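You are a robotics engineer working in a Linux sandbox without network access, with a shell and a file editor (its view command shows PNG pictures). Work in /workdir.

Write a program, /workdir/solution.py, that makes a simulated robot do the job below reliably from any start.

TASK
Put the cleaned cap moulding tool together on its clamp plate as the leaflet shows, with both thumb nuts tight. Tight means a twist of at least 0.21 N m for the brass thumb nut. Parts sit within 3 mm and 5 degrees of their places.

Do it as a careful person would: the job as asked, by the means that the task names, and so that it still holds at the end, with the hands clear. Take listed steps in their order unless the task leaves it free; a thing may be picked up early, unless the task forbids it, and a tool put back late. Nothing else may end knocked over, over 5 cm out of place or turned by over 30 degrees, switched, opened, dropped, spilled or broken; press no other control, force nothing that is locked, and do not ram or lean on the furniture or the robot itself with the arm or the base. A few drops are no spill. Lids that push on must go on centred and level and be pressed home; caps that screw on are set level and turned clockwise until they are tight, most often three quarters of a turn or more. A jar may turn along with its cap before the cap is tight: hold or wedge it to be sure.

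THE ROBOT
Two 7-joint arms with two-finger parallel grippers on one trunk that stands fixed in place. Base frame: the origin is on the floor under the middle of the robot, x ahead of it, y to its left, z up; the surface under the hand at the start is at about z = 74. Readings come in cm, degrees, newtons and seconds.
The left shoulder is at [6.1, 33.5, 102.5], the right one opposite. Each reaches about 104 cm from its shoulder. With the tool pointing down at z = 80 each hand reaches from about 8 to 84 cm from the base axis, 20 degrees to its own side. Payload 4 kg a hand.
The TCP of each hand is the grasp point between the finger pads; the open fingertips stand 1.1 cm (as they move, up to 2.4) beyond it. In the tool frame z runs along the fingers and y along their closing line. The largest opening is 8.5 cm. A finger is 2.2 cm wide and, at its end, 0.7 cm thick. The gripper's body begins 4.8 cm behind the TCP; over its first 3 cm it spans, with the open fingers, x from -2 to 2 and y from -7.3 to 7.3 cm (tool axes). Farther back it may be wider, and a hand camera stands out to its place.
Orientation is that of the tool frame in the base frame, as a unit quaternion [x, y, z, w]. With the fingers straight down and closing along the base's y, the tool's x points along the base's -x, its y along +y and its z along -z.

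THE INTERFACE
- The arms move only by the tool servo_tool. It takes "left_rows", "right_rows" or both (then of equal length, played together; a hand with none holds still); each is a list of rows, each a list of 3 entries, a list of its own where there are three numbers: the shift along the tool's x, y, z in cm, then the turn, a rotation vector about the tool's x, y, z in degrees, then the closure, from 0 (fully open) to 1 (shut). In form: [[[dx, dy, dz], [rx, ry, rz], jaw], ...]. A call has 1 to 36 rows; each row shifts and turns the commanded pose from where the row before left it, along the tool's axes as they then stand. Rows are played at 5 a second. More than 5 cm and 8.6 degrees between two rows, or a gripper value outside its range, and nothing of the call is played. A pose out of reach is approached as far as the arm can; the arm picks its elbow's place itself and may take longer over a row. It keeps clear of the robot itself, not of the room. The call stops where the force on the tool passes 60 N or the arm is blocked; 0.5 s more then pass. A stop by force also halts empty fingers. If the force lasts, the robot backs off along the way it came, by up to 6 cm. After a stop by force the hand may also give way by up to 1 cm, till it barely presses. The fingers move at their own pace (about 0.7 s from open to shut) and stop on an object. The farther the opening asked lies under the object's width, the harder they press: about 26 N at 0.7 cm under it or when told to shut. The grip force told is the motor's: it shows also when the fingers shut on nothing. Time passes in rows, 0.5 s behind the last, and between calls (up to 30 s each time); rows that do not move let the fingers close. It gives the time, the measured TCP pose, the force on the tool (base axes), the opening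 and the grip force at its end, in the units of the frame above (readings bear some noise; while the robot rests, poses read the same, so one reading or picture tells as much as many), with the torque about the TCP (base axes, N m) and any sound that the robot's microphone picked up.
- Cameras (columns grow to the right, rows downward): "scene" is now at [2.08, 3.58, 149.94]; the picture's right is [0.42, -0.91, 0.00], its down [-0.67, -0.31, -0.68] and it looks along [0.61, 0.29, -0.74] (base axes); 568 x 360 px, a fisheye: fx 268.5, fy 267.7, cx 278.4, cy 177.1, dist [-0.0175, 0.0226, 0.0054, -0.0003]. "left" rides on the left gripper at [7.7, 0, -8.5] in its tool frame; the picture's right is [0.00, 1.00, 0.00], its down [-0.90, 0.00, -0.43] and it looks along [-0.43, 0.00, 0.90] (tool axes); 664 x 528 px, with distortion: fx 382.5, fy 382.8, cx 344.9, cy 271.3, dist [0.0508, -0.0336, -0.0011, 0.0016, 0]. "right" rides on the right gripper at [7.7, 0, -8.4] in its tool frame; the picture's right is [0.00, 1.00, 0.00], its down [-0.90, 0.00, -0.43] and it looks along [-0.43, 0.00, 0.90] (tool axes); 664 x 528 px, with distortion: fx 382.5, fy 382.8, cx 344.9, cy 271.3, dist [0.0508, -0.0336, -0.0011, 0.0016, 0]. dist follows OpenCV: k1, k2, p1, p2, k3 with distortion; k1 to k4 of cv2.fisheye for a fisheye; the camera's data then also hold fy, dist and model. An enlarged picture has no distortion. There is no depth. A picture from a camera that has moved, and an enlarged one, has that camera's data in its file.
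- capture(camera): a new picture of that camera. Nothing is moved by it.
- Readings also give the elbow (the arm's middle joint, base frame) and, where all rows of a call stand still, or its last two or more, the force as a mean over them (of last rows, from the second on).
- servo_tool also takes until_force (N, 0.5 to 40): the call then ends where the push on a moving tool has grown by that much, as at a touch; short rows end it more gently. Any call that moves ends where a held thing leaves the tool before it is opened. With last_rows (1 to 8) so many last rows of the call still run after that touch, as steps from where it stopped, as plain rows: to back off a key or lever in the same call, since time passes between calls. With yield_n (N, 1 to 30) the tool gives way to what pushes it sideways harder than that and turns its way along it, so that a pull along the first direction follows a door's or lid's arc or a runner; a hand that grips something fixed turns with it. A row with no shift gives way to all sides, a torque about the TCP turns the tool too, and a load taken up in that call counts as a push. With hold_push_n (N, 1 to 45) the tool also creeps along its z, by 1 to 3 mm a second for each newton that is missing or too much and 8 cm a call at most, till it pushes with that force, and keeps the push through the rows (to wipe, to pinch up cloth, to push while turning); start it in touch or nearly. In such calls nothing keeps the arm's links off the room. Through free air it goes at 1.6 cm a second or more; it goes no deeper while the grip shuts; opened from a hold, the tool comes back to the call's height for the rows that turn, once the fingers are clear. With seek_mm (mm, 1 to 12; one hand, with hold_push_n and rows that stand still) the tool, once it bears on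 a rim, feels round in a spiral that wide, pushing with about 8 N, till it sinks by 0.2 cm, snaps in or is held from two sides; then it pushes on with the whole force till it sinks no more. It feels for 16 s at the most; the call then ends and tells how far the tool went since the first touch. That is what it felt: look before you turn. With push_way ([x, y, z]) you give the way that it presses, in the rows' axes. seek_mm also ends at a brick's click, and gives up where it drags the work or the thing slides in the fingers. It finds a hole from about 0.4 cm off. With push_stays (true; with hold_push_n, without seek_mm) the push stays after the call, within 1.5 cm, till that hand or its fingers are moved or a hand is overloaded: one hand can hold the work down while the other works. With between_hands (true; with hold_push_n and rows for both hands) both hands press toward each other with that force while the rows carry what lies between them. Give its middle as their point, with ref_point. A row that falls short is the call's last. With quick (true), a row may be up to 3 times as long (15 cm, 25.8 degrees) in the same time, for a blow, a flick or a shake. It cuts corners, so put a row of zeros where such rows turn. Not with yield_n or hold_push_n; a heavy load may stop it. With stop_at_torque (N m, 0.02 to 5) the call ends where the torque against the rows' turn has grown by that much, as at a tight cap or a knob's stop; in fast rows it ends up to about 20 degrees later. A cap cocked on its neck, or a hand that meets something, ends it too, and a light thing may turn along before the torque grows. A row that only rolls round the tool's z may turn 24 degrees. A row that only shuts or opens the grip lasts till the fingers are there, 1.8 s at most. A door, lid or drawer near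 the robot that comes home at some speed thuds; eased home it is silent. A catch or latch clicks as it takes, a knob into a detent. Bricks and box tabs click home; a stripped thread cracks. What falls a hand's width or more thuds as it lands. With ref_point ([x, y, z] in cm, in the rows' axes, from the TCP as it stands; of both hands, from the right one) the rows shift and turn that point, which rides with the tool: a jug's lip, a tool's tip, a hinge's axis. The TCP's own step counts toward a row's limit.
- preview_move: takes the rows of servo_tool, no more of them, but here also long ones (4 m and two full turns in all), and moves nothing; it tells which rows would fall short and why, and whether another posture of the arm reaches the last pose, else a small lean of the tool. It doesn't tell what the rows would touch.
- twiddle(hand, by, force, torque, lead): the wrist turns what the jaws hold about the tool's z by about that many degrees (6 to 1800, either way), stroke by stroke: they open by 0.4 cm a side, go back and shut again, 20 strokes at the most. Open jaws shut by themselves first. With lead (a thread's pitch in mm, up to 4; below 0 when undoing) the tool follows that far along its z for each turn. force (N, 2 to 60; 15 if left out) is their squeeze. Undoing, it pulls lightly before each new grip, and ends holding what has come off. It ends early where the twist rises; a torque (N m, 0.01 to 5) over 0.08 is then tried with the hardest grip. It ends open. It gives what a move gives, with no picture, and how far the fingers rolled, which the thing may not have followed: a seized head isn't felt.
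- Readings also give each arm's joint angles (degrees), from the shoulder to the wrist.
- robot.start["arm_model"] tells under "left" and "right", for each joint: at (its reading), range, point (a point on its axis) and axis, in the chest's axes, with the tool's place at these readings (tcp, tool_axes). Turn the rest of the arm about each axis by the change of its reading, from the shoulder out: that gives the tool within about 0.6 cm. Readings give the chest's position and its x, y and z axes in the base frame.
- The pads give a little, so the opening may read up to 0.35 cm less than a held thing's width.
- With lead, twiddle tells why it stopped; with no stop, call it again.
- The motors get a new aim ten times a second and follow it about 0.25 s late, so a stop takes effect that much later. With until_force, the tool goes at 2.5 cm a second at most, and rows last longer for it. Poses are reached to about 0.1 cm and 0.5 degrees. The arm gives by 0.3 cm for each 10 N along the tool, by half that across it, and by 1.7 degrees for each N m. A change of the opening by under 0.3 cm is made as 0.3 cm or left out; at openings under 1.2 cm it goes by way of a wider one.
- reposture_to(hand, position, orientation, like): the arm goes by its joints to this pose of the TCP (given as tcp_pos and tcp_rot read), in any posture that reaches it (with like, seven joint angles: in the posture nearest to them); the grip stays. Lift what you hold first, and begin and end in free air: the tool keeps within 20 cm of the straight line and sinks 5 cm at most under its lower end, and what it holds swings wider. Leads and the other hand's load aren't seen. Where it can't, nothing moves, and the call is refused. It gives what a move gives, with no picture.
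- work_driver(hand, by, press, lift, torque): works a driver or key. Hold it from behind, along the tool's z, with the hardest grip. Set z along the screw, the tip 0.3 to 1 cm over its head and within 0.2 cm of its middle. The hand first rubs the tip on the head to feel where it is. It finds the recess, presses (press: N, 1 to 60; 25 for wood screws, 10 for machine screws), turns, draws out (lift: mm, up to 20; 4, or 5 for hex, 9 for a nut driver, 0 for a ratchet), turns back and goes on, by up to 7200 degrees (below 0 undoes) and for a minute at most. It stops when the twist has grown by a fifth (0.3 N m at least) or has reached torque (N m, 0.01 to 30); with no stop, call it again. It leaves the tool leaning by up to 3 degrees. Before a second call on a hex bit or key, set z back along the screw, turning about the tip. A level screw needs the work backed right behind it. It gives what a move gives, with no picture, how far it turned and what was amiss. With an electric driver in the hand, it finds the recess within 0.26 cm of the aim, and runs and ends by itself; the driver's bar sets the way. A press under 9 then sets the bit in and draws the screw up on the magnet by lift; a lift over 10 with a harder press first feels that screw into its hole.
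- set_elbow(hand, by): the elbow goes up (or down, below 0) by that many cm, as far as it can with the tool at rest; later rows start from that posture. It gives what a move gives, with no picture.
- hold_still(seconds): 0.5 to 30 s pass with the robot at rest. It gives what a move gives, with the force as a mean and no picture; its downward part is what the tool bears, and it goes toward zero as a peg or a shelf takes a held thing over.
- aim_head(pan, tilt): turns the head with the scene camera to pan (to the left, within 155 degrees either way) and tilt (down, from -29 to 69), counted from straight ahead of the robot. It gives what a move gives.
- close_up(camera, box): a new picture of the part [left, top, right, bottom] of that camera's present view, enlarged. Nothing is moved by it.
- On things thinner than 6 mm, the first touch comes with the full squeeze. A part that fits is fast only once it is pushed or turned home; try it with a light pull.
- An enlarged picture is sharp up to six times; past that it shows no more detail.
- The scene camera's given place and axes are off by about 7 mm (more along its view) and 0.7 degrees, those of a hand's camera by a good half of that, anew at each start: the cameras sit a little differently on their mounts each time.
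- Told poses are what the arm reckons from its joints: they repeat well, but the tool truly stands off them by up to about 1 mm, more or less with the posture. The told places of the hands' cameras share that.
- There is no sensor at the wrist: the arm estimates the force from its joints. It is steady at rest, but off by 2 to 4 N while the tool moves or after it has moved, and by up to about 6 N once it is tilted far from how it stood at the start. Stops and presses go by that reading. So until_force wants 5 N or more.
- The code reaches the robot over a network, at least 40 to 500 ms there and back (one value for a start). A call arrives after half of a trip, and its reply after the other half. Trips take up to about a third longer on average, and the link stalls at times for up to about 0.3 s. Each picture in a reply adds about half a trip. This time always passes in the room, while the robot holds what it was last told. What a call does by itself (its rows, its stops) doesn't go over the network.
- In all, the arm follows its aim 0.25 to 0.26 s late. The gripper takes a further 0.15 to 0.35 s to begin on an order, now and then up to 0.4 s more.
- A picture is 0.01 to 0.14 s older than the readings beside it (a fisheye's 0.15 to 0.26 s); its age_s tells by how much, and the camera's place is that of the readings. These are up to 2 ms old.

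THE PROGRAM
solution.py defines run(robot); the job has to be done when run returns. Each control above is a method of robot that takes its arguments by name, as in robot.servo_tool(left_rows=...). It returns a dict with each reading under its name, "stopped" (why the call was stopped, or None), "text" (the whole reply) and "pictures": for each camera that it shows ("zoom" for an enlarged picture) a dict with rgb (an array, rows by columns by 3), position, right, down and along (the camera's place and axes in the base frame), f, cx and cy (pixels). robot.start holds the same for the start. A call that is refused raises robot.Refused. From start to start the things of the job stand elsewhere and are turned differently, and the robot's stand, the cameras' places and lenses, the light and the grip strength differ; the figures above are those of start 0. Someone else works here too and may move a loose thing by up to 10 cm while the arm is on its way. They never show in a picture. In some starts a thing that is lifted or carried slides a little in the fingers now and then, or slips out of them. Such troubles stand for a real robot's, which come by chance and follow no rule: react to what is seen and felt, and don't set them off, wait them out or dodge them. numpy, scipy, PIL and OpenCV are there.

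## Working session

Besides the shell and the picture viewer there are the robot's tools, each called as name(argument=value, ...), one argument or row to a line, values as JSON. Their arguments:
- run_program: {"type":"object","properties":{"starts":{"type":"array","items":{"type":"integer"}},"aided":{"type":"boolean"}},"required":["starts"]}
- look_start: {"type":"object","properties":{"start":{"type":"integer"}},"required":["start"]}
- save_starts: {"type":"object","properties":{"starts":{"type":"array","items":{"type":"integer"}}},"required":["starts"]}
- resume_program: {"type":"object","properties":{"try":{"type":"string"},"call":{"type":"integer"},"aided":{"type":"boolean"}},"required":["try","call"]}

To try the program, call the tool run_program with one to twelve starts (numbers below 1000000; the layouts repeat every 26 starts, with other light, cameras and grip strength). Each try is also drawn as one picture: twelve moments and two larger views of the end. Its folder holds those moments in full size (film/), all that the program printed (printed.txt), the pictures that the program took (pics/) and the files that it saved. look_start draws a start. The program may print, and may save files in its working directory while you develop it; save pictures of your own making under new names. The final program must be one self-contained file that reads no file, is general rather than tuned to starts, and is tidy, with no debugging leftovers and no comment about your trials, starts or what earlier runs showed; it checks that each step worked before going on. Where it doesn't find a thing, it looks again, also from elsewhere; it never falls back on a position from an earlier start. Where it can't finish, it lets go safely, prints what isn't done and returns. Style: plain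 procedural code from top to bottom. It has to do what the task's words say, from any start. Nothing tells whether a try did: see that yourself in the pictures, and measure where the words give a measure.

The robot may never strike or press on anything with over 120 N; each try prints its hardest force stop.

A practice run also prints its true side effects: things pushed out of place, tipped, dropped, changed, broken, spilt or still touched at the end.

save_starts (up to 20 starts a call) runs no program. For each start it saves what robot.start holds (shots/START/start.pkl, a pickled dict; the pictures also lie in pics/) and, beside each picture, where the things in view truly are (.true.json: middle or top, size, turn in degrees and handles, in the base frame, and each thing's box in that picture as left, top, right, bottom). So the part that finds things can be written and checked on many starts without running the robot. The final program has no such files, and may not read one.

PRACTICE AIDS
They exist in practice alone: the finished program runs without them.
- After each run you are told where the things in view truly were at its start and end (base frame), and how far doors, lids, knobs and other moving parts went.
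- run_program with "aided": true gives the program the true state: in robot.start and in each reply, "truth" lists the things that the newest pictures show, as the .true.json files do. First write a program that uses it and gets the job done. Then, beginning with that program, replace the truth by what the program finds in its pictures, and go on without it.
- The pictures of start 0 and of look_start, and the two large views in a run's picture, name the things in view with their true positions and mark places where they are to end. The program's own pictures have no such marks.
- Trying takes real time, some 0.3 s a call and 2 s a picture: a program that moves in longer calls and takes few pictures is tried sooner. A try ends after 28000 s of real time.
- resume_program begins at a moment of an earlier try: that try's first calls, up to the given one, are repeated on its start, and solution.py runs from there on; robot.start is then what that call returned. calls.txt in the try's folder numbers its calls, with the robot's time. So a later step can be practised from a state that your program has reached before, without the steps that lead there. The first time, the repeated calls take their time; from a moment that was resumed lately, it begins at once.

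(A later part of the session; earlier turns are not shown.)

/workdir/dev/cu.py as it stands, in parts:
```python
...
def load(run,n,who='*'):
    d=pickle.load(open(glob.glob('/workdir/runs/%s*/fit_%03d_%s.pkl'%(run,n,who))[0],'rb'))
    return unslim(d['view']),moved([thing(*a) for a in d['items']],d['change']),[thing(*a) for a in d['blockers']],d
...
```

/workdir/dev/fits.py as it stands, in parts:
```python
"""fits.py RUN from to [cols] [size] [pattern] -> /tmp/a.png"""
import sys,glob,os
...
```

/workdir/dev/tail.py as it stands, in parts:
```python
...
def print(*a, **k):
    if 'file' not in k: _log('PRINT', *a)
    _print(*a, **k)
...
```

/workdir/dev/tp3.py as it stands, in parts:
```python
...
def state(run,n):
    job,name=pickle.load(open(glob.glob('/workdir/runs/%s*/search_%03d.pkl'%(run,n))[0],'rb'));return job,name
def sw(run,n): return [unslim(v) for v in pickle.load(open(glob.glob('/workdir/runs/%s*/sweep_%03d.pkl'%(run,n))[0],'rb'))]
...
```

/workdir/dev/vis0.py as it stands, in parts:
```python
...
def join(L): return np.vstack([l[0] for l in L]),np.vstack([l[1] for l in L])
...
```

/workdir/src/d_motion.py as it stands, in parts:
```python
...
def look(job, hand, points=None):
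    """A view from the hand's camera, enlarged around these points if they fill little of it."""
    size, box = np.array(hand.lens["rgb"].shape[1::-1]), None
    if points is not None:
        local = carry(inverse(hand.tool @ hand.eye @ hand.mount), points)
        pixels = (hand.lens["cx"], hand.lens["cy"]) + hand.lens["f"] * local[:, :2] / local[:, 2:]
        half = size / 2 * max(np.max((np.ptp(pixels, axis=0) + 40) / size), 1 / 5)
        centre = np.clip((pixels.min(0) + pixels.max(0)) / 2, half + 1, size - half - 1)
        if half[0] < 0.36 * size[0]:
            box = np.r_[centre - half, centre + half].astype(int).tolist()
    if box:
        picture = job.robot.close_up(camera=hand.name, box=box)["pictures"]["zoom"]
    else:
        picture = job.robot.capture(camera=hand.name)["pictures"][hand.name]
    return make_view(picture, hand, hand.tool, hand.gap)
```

View /workdir/runs/025_start58/film.png

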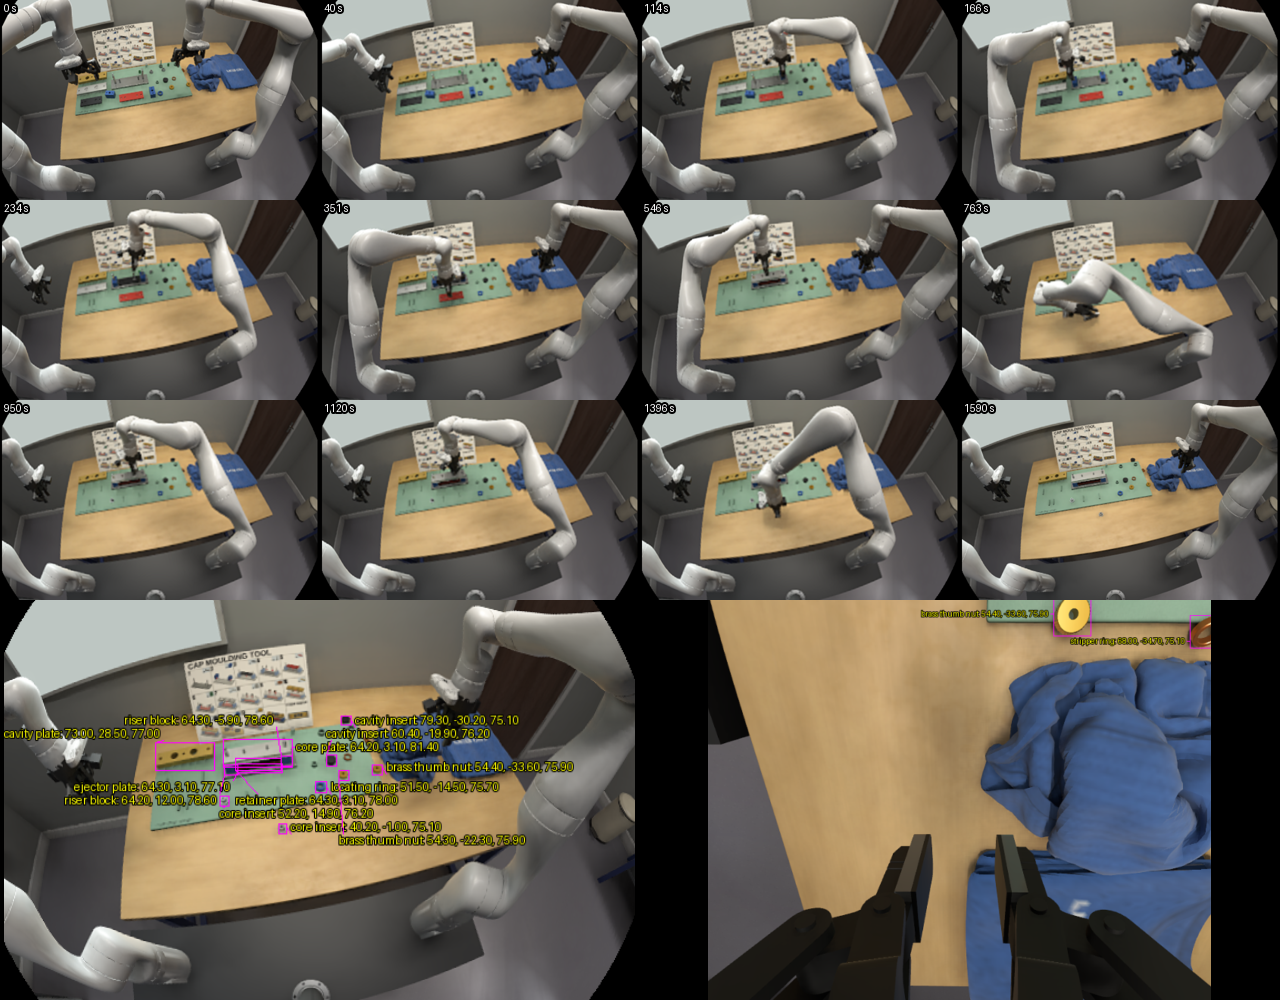

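```bash
cd /workdir; cat runs/025_start58/printed.txt | head -5; awk '{printf "%s:%s:%s ", $1,$2,substr($4,1,2)} NR%12==0{print ""}' runs/025_start58/calls.txt | sed -n 8,30p; ls runs/025_start58/pics | wc -l; ls runs/025_start58/pics | head -40 | tr '\n' ' '; cat runs/025_start58/pics/$(ls runs/025_start58/pics | grep json | sed -n 60p)
```

```text
Trying again: the ejector pin slipped out of the fingers.
Trying again: the core plate slipped out of the fingers.
Trying again: the core insert did not go home.
Trying again: the core insert slipped out of the fingers.
Trying again: the core insert did not go home.
85:209.3:se 86:209.7:cl 87:211.8:se 88:214.4:se 89:216.1:se 90:220.8:se 91:221.3:cl 92:223.5:se 93:225.7:se 94:228.3:se 95:230.6:se 96:232.2:se 
97:234.4:se 98:234.9:cl 99:237.6:se 100:240.3:se 101:240.8:cl 102:242.9:se 103:245.5:se 104:247.1:se 105:249.1:se 106:251.3:se 107:253.9:se 108:254.4:ca 
109:256.6:se 110:257.1:ca 111:259.4:se 112:259.9:ca 113:262.2:se 114:262.7:ca 115:283.4:se 116:285.6:se 117:286.1:cl 118:288.3:se 119:288.8:cl 120:291.2:se 
121:291.6:cl 122:293.9:se 123:294.4:cl 124:314.8:se 125:317.1:se 126:317.6:cl 127:319.8:se 128:322.3:se 129:324.1:se 130:328.0:se 131:328.4:cl 132:330.6:se 
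133:333.0:se 134:335.8:se 135:337.4:se 136:339.5:se 137:340.0:cl 138:345.7:se 139:346.8:se 140:350.7:se 141:351.2:cl 142:353.3:se 143:355.5:se 144:357.8:se 
145:360.4:se 146:360.8:ca 147:363.9:se 148:365.5:se 149:372.9:se 150:375.2:se 151:377.4:se 152:377.9:cl 153:384.9:se 154:386.5:se 155:390.3:se 156:390.7:cl 
157:392.8:se 158:395.3:se 159:397.1:se 160:401.6:se 161:402.1:cl 162:404.1:se 163:406.7:se 164:410.5:se 165:412.6:se 166:415.0:se 167:415.5:cl 168:428.0:se 
169:429.8:se 170:434.3:se 171:434.8:cl 172:436.9:se 173:439.0:se 174:440.6:se 175:444.5:se 176:444.9:cl 177:446.9:se 178:449.5:se 179:453.2:se 180:454.9:se 
181:457.6:se 182:458.1:cl 183:460.9:se 184:463.3:se 185:463.8:ca 186:465.9:se 187:468.0:se 188:470.1:se 189:473.2:se 190:475.4:se 191:477.7:se 192:478.2:ca 
193:480.4:se 194:480.9:ca 195:483.4:se 196:483.9:ca 197:486.1:se 198:486.6:ca 199:490.0:se 200:492.4:se 201:492.8:ca 202:495.2:se 203:495.8:ca 204:498.2:se 
205:498.7:ca 206:500.9:se 207:501.4:ca 208:517.5:se 209:519.6:se 210:520.1:ca 211:522.2:se 212:524.4:se 213:526.5:se 214:529.5:se 215:529.9:ca 216:532.8:se 
217:534.2:se 218:541.7:se 219:543.3:se 220:545.5:se 221:546.0:ca 222:554.0:se 223:555.7:se 224:559.3:se 225:559.8:cl 226:561.8:se 227:564.0:se 228:565.7:se 
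229:569.2:se 230:569.7:cl 231:572.0:se 232:573.6:se 233:577.5:se 234:580.5:se 235:581.0:cl 236:591.9:se 237:593.9:se 238:594.3:cl 239:596.6:se 240:598.2:se 
241:602.1:se 242:604.8:se 243:605.4:cl 244:615.5:se 245:619.5:se 246:621.5:se 247:624.1:se 248:624.6:ca 249:626.9:se 250:627.4:ca 251:629.8:se 252:630.3:ca 
253:632.6:se 254:633.0:ca 255:645.8:se 256:647.9:se 257:648.3:cl 258:650.6:se 259:651.1:cl 260:653.3:se 261:653.8:cl 262:656.0:se 263:656.4:cl 264:667.7:se 
265:671.1:se 266:671.5:cl 267:673.7:se 268:675.9:se 269:677.4:se 270:680.9:se 271:681.3:cl 272:683.5:se 273:684.9:se 274:688.9:se 275:691.5:se 276:692.0:cl 
277:710.0:se 278:712.0:se 279:712.4:cl 280:714.8:se 281:716.3:se 282:720.2:se 283:722.8:se 284:723.2:cl 285:733.1:se 286:737.1:se 287:740.1:se 288:741.6:se 
289:743.8:se 290:746.7:se 291:750.9:se 292:751.4:cl 293:753.5:se 294:756.0:se 295:757.6:se 296:763.0:se 297:766.3:se 298:767.9:se 299:769.8:se 300:771.7:se 
301:775.3:se 302:775.8:ca 303:778.0:se 304:778.5:ca 305:780.9:se 306:781.4:ca 307:783.6:se 308:784.2:ca 309:789.5:se 310:791.6:se 311:792.0:cl 312:794.2:se 
313:794.7:cl 314:797.1:se 315:797.7:cl 316:799.9:se 317:800.4:cl 318:811.2:se 319:813.0:se 320:820.7:se 321:821.1:cl 322:823.2:se 323:825.3:se 324:826.9:se 
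325:828.4:se 326:830.4:se 327:837.8:se 328:838.2:ca 329:840.4:se 330:840.9:ca 331:843.1:se 332:843.6:ca 333:845.8:se 334:846.3:ca 335:850.1:se 336:852.3:se 
337:852.8:cl 338:855.0:se 339:855.4:cl 340:857.6:se 341:858.1:cl 342:860.3:se 343:860.8:cl 344:869.3:se 345:872.7:se 346:873.2:cl 347:875.3:se 348:877.9:se 
349:879.6:se 350:884.5:se 351:887.4:se 352:889.4:se 353:891.3:se 354:898.7:se 355:900.7:se 356:904.9:se 357:905.3:cl 358:907.4:se 359:909.7:se 360:911.3:se 
292
000_left.json 000_left.png 000_right.json 000_right.png 000_scene.json 000_scene.png 005_right.json 005_right.png 007_right.json 007_right.png 010_right.json 010_right.png 012_right.json 012_right.png 015_right.json 015_right.png 017_right.json 017_right.png 020_right.json 020_right.png 022_right.json 022_right.png 027_left.json 027_left.png 030_left.json 030_left.png 032_left.json 032_left.png 035_left.json 035_left.png 037_left.json 037_left.png 040_left.json 040_left.png 042_left.json 042_left.png 045_left.json 045_left.png 051_zoom.json 051_zoom.png {"position": [56.86, 12.23, 98.57], "right": [-1.0, 0.003, -0.0008], "down": [0.0028, 0.9838, 0.1795], "along": [0.0013, 0.1795, -0.9838], "f": 382.5, "cx": 344.9, "cy": 271.3, "fy": 382.8, "dist": [0.0508, -0.0336, -0.0011, 0.0016, 0], "model": "radial", "age_s": 0.031}
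```

```bash
cd /workdir; cat > dev/pics.py <<'E'
"""pics.py RUN firstcall lastcall [cols] [width] -> /tmp/a.png : the pictures taken in those calls"""
import sys,glob,cv2,numpy as np
d=glob.glob('/workdir/runs/%s*'%sys.argv[1])[0];a,b=int(sys.argv[2]),int(sys.argv[3])
cols=int(sys.argv[4]) if len(sys.argv)>4 else 4;w=int(sys.argv[5]) if len(sys.argv)>5 else 400
calls=[l.split() for l in open(d+'/calls.txt')]
shots=[int(c[0]) for c in calls if c[3] in('capture','close_up')]
files=sorted((f for f in glob.glob(d+'/pics/*.png') if not f.split('/')[-1].startswith('000')),key=lambda f:int(f.split('/')[-1].split('_')[0]))
assert len(files)==len(shots),(len(files),len(shots))
T=[]
for c,f in zip(shots,files):
    if a<=c<=b:
        im=cv2.resize(cv2.imread(f),(w,int(w*.795)),interpolation=cv2.INTER_AREA);cv2.putText(im,'%d %s'%(c,f.split('/')[-1][:-4]),(4,16),0,.55,(0,0,255),2);T.append(im)
while len(T)%cols:T.append(T[0]*0)
cv2.imwrite('/tmp/a.png',np.vstack([np.hstack(T[i:i+cols]) for i in range(0,len(T),cols)]))
E
python dev/pics.py 025_start58 182 243 4 440
```

```text
(no output)
```

View /tmp/a.png

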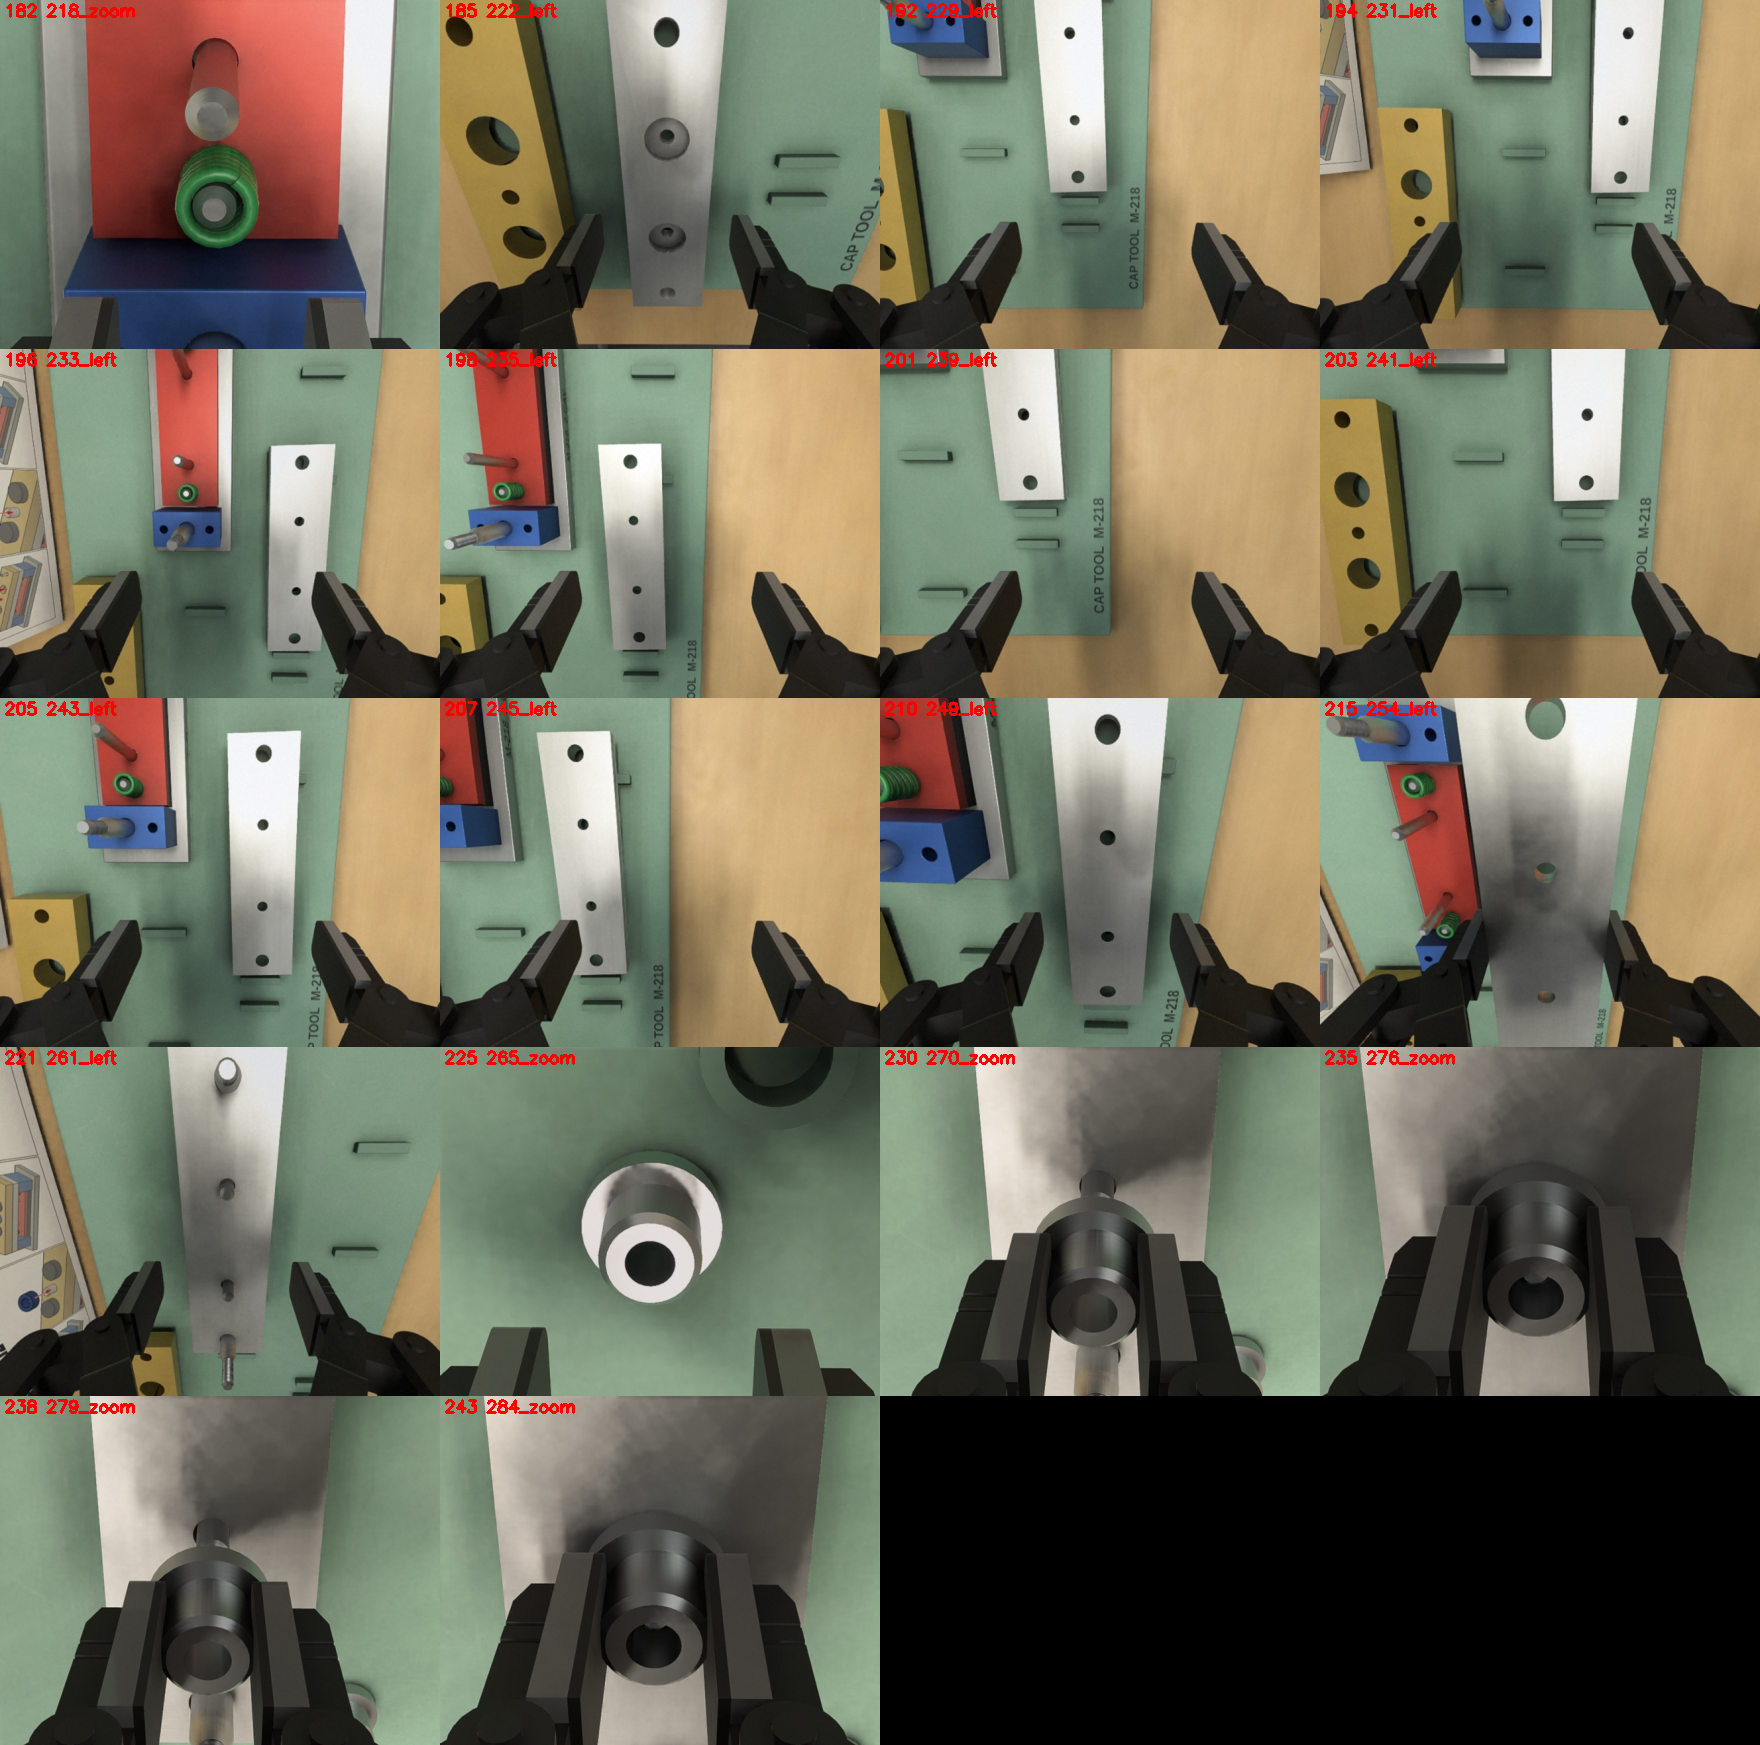

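```bash
cd /workdir; grep -n "twiddle\|refus" runs/025_start53/calls.txt | head; python - <<'E'
import json,glob,numpy as np
np.set_printoptions(suppress=True,precision=1,linewidth=150)
d='/workdir/runs/025_start53'
calls=[l.split() for l in open(d+'/calls.txt')]
shots=[c for c in calls if c[3] in('capture','close_up')]
files=sorted((f for f in glob.glob(d+'/pics/*.json') if not f.split('/')[-1].startswith('000')),key=lambda f:int(f.split('/')[-1].split('_')[0]))
print(len(shots),len(files))
for c,f in zip(shots,files):
    if int(c[0])>385:
        j=json.load(open(f));r=np.array(j['right']);print(c[0],c[1],f.split('/')[-1][4:-5],np.array(j['position']),'yaw %.0f'%np.degrees(np.arctan2(-r[0],r[1])),np.round(j['along'],2).tolist())
print(' '.join('%s:%s:%s'%(c[0],c[1],c[3][:2]+''.join(c[4:])) for c in calls[385:]))
E
```

```text
341:341 810.8 s twiddle
344:344 882.3 s twiddle
347:347 921.2 s twiddle
483:483 1331.0 s twiddle
486:486 1405.0 s twiddle
489:489 1443.3 s twiddle
114 114
386 992.8 left [ 50.5  -2.9 100.8] yaw 90 [-0.0, 0.18, -0.98]
390 1012.9 zoom [ 49.8 -11.3  98.4] yaw -90 [-0.0, -0.18, -0.98]
392 1015.2 zoom [ 59.8 -11.4  98.4] yaw -90 [-0.0, -0.18, -0.98]
394 1017.6 zoom [59.8  0.6 98.5] yaw -90 [-0.0, -0.18, -0.98]
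396 1020.0 zoom [49.7  0.6 98.4] yaw -90 [0.0, -0.18, -0.98]
400 1041.2 zoom [ 45.1 -11.1  83.9] yaw 39 [0.72, 0.54, -0.43]
415 1090.3 right [ 45.3 -18.1 100.9] yaw -90 [0.0, -0.18, -0.98]
417 1092.6 right [ 55.4 -18.1 100.8] yaw -90 [0.0, -0.18, -0.98]
419 1095.2 right [ 55.4  -6.1 100.8] yaw -90 [0.0, -0.18, -0.98]
421 1097.5 right [ 45.3  -6.2 100.8] yaw -90 [0.0, -0.18, -0.98]
424 1114.5 zoom [ 45.5 -18.   98.5] yaw -90 [0.0, -0.18, -0.98]
426 1116.8 zoom [ 55.6 -17.9  98.5] yaw -90 [0.0, -0.18, -0.98]
428 1119.8 zoom [55.5 -6.  98.5] yaw -90 [0.0, -0.18, -0.98]
430 1122.9 zoom [45.5 -6.  98.6] yaw -90 [0.0, -0.18, -0.98]
434 1148.8 zoom [ 47.7 -12.8  92. ] yaw -135 [0.32, 0.26, -0.91]
445 1174.5 right [ 45.3 -18.2 100.8] yaw -90 [-0.0, -0.18, -0.98]
447 1176.9 right [ 55.4 -18.2 100.8] yaw -90 [-0.0, -0.18, -0.98]
449 1179.3 right [ 55.3  -6.2 100.8] yaw -90 [-0.0, -0.18, -0.98]
451 1181.6 right [ 45.4  -6.2 100.8] yaw -90 [-0.0, -0.18, -0.98]
454 1195.0 zoom [ 45.5 -18.3  98.5] yaw -90 [-0.0, -0.18, -0.98]
456 1197.3 zoom [ 55.4 -18.3  98.6] yaw -90 [0.0, -0.18, -0.98]
458 1199.7 zoom [55.3 -6.2 98.6] yaw -90 [0.0, -0.18, -0.98]
460 1202.0 zoom [45.4 -6.2 98.6] yaw -90 [0.0, -0.18, -0.98]
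463 1219.9 zoom [ 55.1 -16.4  92.6] yaw -87 [-0.15, 0.41, -0.9]
474 1249.3 zoom [ 52.4 -16.7  90.9] yaw 90 [-0.0, 0.43, -0.9]
479 1258.6 zoom [64.4  4.3 98.3] yaw 90 [-0.0, 0.43, -0.9]
501 1461.4 zoom [ 59.7   5.8 100.5] yaw 53 [0.25, 0.35, -0.9]
386:992.8:ca 387:1008.2:se 388:1009.8:se 389:1012.6:se 390:1012.9:cl 391:1014.9:se 392:1015.2:cl 393:1017.3:se 394:1017.6:cl 395:1019.6:se 396:1020.0:cl 397:1034.9:se 398:1036.7:se 399:1040.9:se 400:1041.2:cl 401:1043.1:se 402:1045.5:se 403:1046.9:se 404:1053.2:se 405:1061.2:se 406:1064.2:se 407:1070.4:se 408:1075.3:se 409:1078.5:se 410:1080.0:se 411:1081.8:se 412:1086.4:se 413:1087.4:se 414:1090.1:se 415:1090.3:ca 416:1092.4:se 417:1092.6:ca 418:1094.9:se 419:1095.2:ca 420:1097.2:se 421:1097.5:ca 422:1112.1:se 423:1114.1:se 424:1114.5:cl 425:1116.5:se 426:1116.8:cl 427:1119.6:se 428:1119.8:cl 429:1122.6:se 430:1122.9:cl 431:1139.9:se 432:1140.9:se 433:1148.5:se 434:1148.8:cl 435:1150.7:se 436:1153.3:se 437:1154.7:se 438:1159.9:se 439:1162.7:se 440:1164.1:se 441:1166.0:se 442:1170.6:se 443:1171.6:se 444:1174.2:se 445:1174.5:ca 446:1176.6:se 447:1176.9:ca 448:1179.0:se 449:1179.3:ca 450:1181.2:se 451:1181.6:ca 452:1192.7:se 453:1194.7:se 454:1195.0:cl 455:1197.0:se 456:1197.3:cl 457:1199.4:se 458:1199.7:cl 459:1201.7:se 460:1202.0:cl 461:1216.9:se 462:1219.6:se 463:1219.9:cl 464:1221.8:se 465:1224.1:se 466:1225.7:se 467:1230.3:se 468:1233.4:se 469:1234.9:se 470:1236.7:se 471:1243.5:se 472:1244.5:se 473:1249.0:se 474:1249.3:cl 475:1251.2:se 476:1253.2:se 477:1254.8:se 478:1258.2:se 479:1258.6:cl 480:1260.5:se 481:1261.9:se 482:1264.5:se 483:1331.0:tw 484:1337.8:se 485:1338.8:se 486:1405.0:tw 487:1411.8:se 488:1412.8:se 489:1443.3:tw 490:1445.9:se 491:1446.9:se 492:1448.8:se 493:1450.0:se 494:1451.2:se 495:1452.4:se 496:1453.5:se 497:1454.7:se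 498:1456.7:se 499:1459.0:se 500:1461.1:se 501:1461.4:cl 502:1465.4:se
```

```bash
cd /workdir; grep -A12 "PICK \(core\|cavity\|ejector\|retainer\) plate" runs/023_start14/log.txt | grep -E "PICK|STOP|gap|hold moved" | grep -A3 " plate" | sed 's/  */ /g' | cut -c1-230 | head -24; cat dev/drop.py
```

```text
 68 154.2 PICK ejector plate [53.7 28.55 76.46] lean 0 left cost 0.7 k1.4 t0 [90.1 -0. ] -> [64.2 3.1 78.8 90. -0. 0. ]
 74 166.3 gap 5.0 w 5 hold err [-0.01 0. -0.03] elbow [ 34.91 34.99 132.99] J [-2.9, 43.7, -12.3, 99.0, 13.3, 38.7, 73.3]
 76 169.8 hold moved [-0.02 -0. 0.02] [-0. -0.31 0.16]
 79 180.9 release ejector plate in frame [ 0.03 -0.02 1.82] F [-0.2 -1. -1.5] gap 5.0
 138 312.7 PICK retainer plate [52.21 3.03 76.36] lean 0 left cost 0.7 k1.2 t0 [90. 0.] -> [64.2 3. 79.7 90.1 -0. 0. ]
 145 329.6 gap 5.0 w 5 hold err [0.01 0. 0.02] elbow [ 35.5 19.81 129.4 ] J [25.1, 50.5, -13.6, 82.8, 14.0, 48.4, 46.5]
 147 332.0 hold moved [ 0.05 0.01 -0.01] [ 0. -0.27 0.05]
 150 344.1 release retainer plate in frame [-0.04 0. 2.76] F [-1.3 -0.5 2.7] gap 5.0
 183 419.6 PICK core plate [63.19 28.56 76.74] lean 0 left cost 0.1 k1.6 t0 [90. -0.] -> [64.2 3.1 82.6 90.2 0. 0. ]
 189 432.1 gap 5.6 w 5.6 hold err [0.01 0. 0.07] elbow [ 39.18 36.18 128.1 ] J [-4.5, 52.8, -16.7, 77.2, 17.0, 52.2, 73.5]
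 191 436.1 hold moved [ 0. 0.04 -0.02] [-0.01 0.24 0.01]
 194 448.4 servo_tool {'until_force': 8} STOP stopped in row 31 (left hand): the force on the tool changed by as much as was asked; the | F [-0.3, -1.6, -1.1] M [0.21, -0.03, 0.0] z [64.25, 3.11, 82.71] gap 5.6 | 
 194 448.4 release core plate in frame [0. 0.02 5.46] F [-0.3 -1.6 -1.1] gap 5.6
 255 581.0 PICK cavity plate [72.99 28.57 76.96] lean 0 left cost 0.4 k1.7 t0 [90.1 0. ] -> [64.2 3. 84.4 90. 0. 0. ]
 262 598.6 gap 5.6 w 5.6 hold err [-0.01 0. -0.02] elbow [ 44.1 34.38 120.3 ] J [-1.2, 65.2, -14.7, 47.0, 14.4, 69.1, 79.6]
 264 603.1 hold moved [-0.02 -0.04 0. ] [-0.03 0.15 0.12]
 267 613.9 release cavity plate in frame [ 0.02 -0.01 7.06] F [-1.8 -1.6 -0.2] gap 5.6

# dev stress test: let parts fall once each, to exercise the recovery
_rng = None; _dropped = set(); _line_up0 = line_up; _fit0 = fit_part
def line_up(job, hand, seat, clear):
    global _rng
    if _rng is None: _rng = np.random.default_rng(int(abs(job.assembly[0].at[:3, 3].sum()) * 1000))
    item = hand.held
    if _D.k not in _dropped:
        _dropped.add(_D.k)
        if _rng.random() < (0.2 if item.shape.size else 0.7):
            mode = _rng.choice(['route', 'route', 'over'])
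            goal = over_seat(job, hand, seat, clear + 1.5)
            if is_plate(item.shape):
                aside = job.assembly[0].at[:3, 1] * 9; goal = shifted(goal, -aside * np.sign(aside[0]))
            path = route(job, hand, [coordinates(hand, hand.aim), coordinates(hand, goal)], 0)
            n = len(path) if mode == 'over' else int(_rng.integers(2, len(path)))
            play(job, hand, path[:n])
            _log('DROP', item.name, mode, n, len(path), middle(item))
            job.last_seen[item.name], hand.held = middle(item), None
            hand.jaw = 1 - (hand.width + 0.5) / FULL_GAP
            play(job, hand, (path[n:n + 3] + [path[-1]] * 3)[:3] if n < len(path) - 3 else [hand.aim] * 2)
            raise Trouble('dropped on purpose')
    return _line_up0(job, hand, seat, clear)
def fit_part(job, name, seat, entry):
    try: _fit0(job, name, seat, entry)
    except Trouble as t:
        _log('FAILED', name, t)
        if SHAPES[name].size: raise
        let_go(job); job.loose = [i for i in job.loose if i.name != name or lean_of(i.at) < 10]
        COUNTS[name] -= 1
```

```bash
cd /workdir; ls src dev runs | head -100; wc -l src/*.py; grep -n "^def " src/*.py
```

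```text
dev:
build.py
cal.pkl
cal0.py
cal1.pkl
cal1.py
col.py
cu.py
data.py
drop.py
e1.py
e2.py
e3.py
e4.py
ed.py
fing.py
fing2.py
fits.py
geo.py
leaf.py
lg.sh
lib0.py
lib1.py
meas.py
meas2.py
meas3.py
meas4.py
mont.py
nutx.py
nuty.py
pics.py
slips.py
t1.py
t2.py
t3.py
t4.py
t5.py
tail.py
tp.py
tp2.py
tp3.py
tv.py
vis0.py
x1.py
x2.py

runs:
002_start1
003_start0
004_start0
005_start0
006_start0
006_start1
006_start12
006_start4
006_start5
006_start6
007_start0
008_start1
008_start12
008_start15
008_start2
008_start3
008_start4
008_start5
008_start6
009_start0
010_start0
011_start0
012_start0
013_start2
013_start4
014_start1
014_start2
014_start3
014_start4
015_start26
015_start28
015_start30
015_start31
016_start27
016_start29
016_start7
016_start8
017_start29
018_start10
018_start11
018_start13
018_start9
019_start10
020_start10
021_start10
022_start13
023_start14
023_start16
023_start17
023_start18
024_start14
024_start16
  350 src/a_model.py
  245 src/b_vision.py
  297 src/c_survey.py
  196 src/d_motion.py
  249 src/e_plan.py
  582 src/f_job.py
 1919 total
src/a_model.py:20:def solid(tint, size=None, tiers=(), holes=(), bevel=0.0, two_way=False):
src/a_model.py:34:def pair(x, y, radius, foot, top):
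src/a_model.py:120:def pose(position=(0, 0, 0), turn=(0, 0, 0)):
src/a_model.py:128:def spin(angle):
src/a_model.py:132:def inverse(matrix):
src/a_model.py:136:def carry(matrix, points):
src/a_model.py:140:def turn_of(matrix):
src/a_model.py:144:def lean_of(matrix):
src/a_model.py:149:def heading_of(matrix):
src/a_model.py:154:def shifted(matrix, shift):
src/a_model.py:158:def thing(name, at, shape=None):
src/a_model.py:162:def flip(shape):
src/a_model.py:167:def is_plate(shape):
src/a_model.py:171:def is_holder(shape):
src/a_model.py:175:def without(items, item):
src/a_model.py:179:def middle(item):
src/a_model.py:183:def moved(items, change):
src/a_model.py:187:def prism(side, z, foot, top):
src/a_model.py:193:def distance(item, points):
src/a_model.py:212:def distances(items, points, limit):
src/a_model.py:224:def ring(x, y, z, radius, spacing):
src/a_model.py:231:def line(start, end, spacing):
src/a_model.py:239:def joined(curves):
src/a_model.py:243:def rims(foot, top, bevel, fine):
src/a_model.py:250:def edges(item, eye, spacing, fine=True):
src/a_model.py:276:def hull(item):
src/a_model.py:283:def resting(item, level):
src/a_model.py:294:def tip_depth(gap):
src/a_model.py:299:def hand_blocks(gap):
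src/a_model.py:315:def hand_points(gap, blocks=None):
src/a_model.py:327:def finger_things(tool, gap):
src/a_model.py:334:def fingertip_edges(gap):
src/b_vision.py:4:def told_pose(picture):
src/b_vision.py:9:def make_view(picture, hand, tool, gap):
src/b_vision.py:23:def shrunk(view, point):
src/b_vision.py:32:def with_edges(view, rgb, f, centre):
src/b_vision.py:44:def camera_of(view):
src/b_vision.py:48:def project(view, points):
src/b_vision.py:53:def scale_at(view, point):
src/b_vision.py:58:def in_frame(view, pixels, margin=4):
src/b_vision.py:62:def sample(image, pixels):
src/b_vision.py:67:def tints_of(rgb):
src/b_vision.py:72:def mat_tint(views):
src/b_vision.py:78:def labels_of(view):
src/b_vision.py:93:def label_at(view, points):
src/b_vision.py:103:def hidden(view, points, things):
src/b_vision.py:111:def seen_edges(view, items, blockers):
src/b_vision.py:123:def normals_of(view, points, tangents):
src/b_vision.py:130:def pixel_slopes(view, points):
src/b_vision.py:138:def edge_scores(view, points, tangents, shifts):
src/b_vision.py:147:def edge_offsets(view, points, tangents, reach):
src/b_vision.py:170:def edge_terms(view, points, tangents, reach):
src/b_vision.py:179:def twist_slopes(slopes, points, centre):
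src/b_vision.py:184:def twist(values, centre):
src/b_vision.py:188:def quality(views, curves, change):
src/b_vision.py:196:def blockers_in(view, blockers):
src/b_vision.py:200:def refine(views, items, slack, blockers=(), reach=0.1, frame=None):
src/b_vision.py:225:def grid(spans, step):
src/b_vision.py:231:def best_shift(views, items, shifts, blockers=()):
src/c_survey.py:10:def map_point(cell):
src/c_survey.py:14:def tint_map(views, tint, level, others=()):
src/c_survey.py:41:def patches(views, shape, level, count, others):
src/c_survey.py:67:def views_of(views, item, count=4):
src/c_survey.py:75:def tint_share(views, item):
src/c_survey.py:87:def levels_under(job, place, shape):
src/c_survey.py:100:def ribs_under(job, plate):
src/c_survey.py:108:def stances(shape, upright):
src/c_survey.py:126:def holders_of(job, item):
src/c_survey.py:132:def match(job, views, name, patch, upright, levels=()):
src/c_survey.py:163:def candidates(job, views, name, count, others):
src/c_survey.py:174:def is_vacant(patch, shape, others):
src/c_survey.py:179:def stands_free(item, others):
src/c_survey.py:183:def find(job, views, name, count, others):
src/c_survey.py:201:def apart(item, other):
src/c_survey.py:205:def find_bench(views, table):
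src/c_survey.py:212:def find_mat(views, table):
src/c_survey.py:221:def find_leaflet(job, views):
src/c_survey.py:239:def find_cloth(job, views):
src/c_survey.py:255:def align_on_fingers(hand, views):
src/c_survey.py:267:def calibrate(hands, views, landmarks):
src/d_motion.py:13:def hand_pose(position, angles):
src/d_motion.py:19:def coordinates(hand, tool):
src/d_motion.py:27:def strain(hand, tools):
src/d_motion.py:43:def read(job, reply):
src/d_motion.py:56:def play(job, hand, poses, **options):
src/d_motion.py:82:def between(start, end, step):
src/d_motion.py:89:def poses_of(path):
src/d_motion.py:93:def glide(job, hand, goal, step, **options):
src/d_motion.py:99:def set_gap(job, hand, gap):
src/d_motion.py:104:def standing(job):
src/d_motion.py:110:def body(item):
src/d_motion.py:117:def headroom(points, things):
src/d_motion.py:125:def route(job, hand, corners, extra):
src/d_motion.py:151:def hover(job, hand, goal):
src/d_motion.py:167:def take_turn(job, hand):
src/d_motion.py:175:def park(job, hand):
src/d_motion.py:180:def look(job, hand, points=None):
src/e_plan.py:8:def contact_length(tool, width, foot, top):
src/e_plan.py:16:def grips(name):
src/e_plan.py:53:def spins(shape, step=15):
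src/e_plan.py:58:def best_place(hand, grip, places, rise, things, limit):
src/e_plan.py:85:def ways_to_take(job, item):
src/e_plan.py:98:def plan(job, item, ways, goals, rise, limit):
src/e_plan.py:111:def plan_seating(job, item, ways, seat, entry):
src/e_plan.py:123:def free_spots(job, item):
src/e_plan.py:141:def rests(item, spot, leans):
src/e_plan.py:152:def safe_leans(shape):
src/e_plan.py:158:def plan_relay(job, item, ways):
src/e_plan.py:176:def plan_move(job, item, seat, entry):
src/e_plan.py:185:def lanes(job, item):
src/e_plan.py:205:def place_behind(job, item, shift):
src/e_plan.py:224:def plan_push(job, item, seat, entry):
src/e_plan.py:238:def plan_rest(job, hand):
src/f_job.py:9:def sweep(job, hand, places, height, points=None):
src/f_job.py:21:def sweep_bench(job, near=54, far=70, offset=0):
src/f_job.py:31:def survey(job):
src/f_job.py:58:def places_around(job, point):
src/f_job.py:65:def off_seat(job, seat, point):
src/f_job.py:70:def left_at_seat(job, name, seat):
src/f_job.py:74:def known(job):
src/f_job.py:78:def patch_of(item):
src/f_job.py:82:def inspect(job, name, patch, levels=()):
src/f_job.py:93:def guesses(job, views, name):
src/f_job.py:99:def search(job, name, seat, entry):
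src/f_job.py:127:def locate(job, hand, item):
src/f_job.py:147:def measure_held(job, hand, view):
src/f_job.py:173:def measure_assembly(job, view, others, turn):
src/f_job.py:188:def refind_assembly(job, hand):
src/f_job.py:204:def view_of_seat(job, hand, item, seat, highest=0.0):
src/f_job.py:211:def height_over_seat(job, hand, name, seat, highest=0.0):
src/f_job.py:231:def check_seat(job, name, seat, highest):
src/f_job.py:248:def is_home(name, height):
src/f_job.py:253:def give_up_place(job, item, reason):
src/f_job.py:259:def descend(job, hand, goal):
src/f_job.py:268:def pick(job, item, move):
src/f_job.py:294:def release(job, hand):
src/f_job.py:301:def set_down(job, hand, goal):
src/f_job.py:313:def push_aside(job, item, push):
src/f_job.py:327:def let_go(job):
src/f_job.py:339:def over_seat(job, hand, seat, height):
src/f_job.py:344:def line_up(job, hand, seat, clear):
src/f_job.py:363:def lowest_hold(job, hand, seat, clear):
src/f_job.py:375:def height_left(job, hand, seat):
src/f_job.py:379:def press_down(job, hand, seat, step, force):
src/f_job.py:385:def lower(job, hand, seat, clear):
src/f_job.py:407:def insert(job, hand, seat, entry):
src/f_job.py:418:def twiddle(job, hand, roll):
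src/f_job.py:429:def reach_round_nut(job, hand, seat, height):
src/f_job.py:435:def twist_taken(job, hand):
src/f_job.py:448:def screw_down(job, hand, seat):
src/f_job.py:467:def choose(job, name, seat):
src/f_job.py:475:def recover(job, name, seat, entry):
src/f_job.py:489:def deliver(job, item, move, seat, entry):
src/f_job.py:503:def advance(job, parts, seat, entry):
src/f_job.py:519:def fit_part(job, name, seat, entry):
src/f_job.py:542:def begin(robot):
src/f_job.py:557:def stand_clear(job):
src/f_job.py:570:def run(robot):
```

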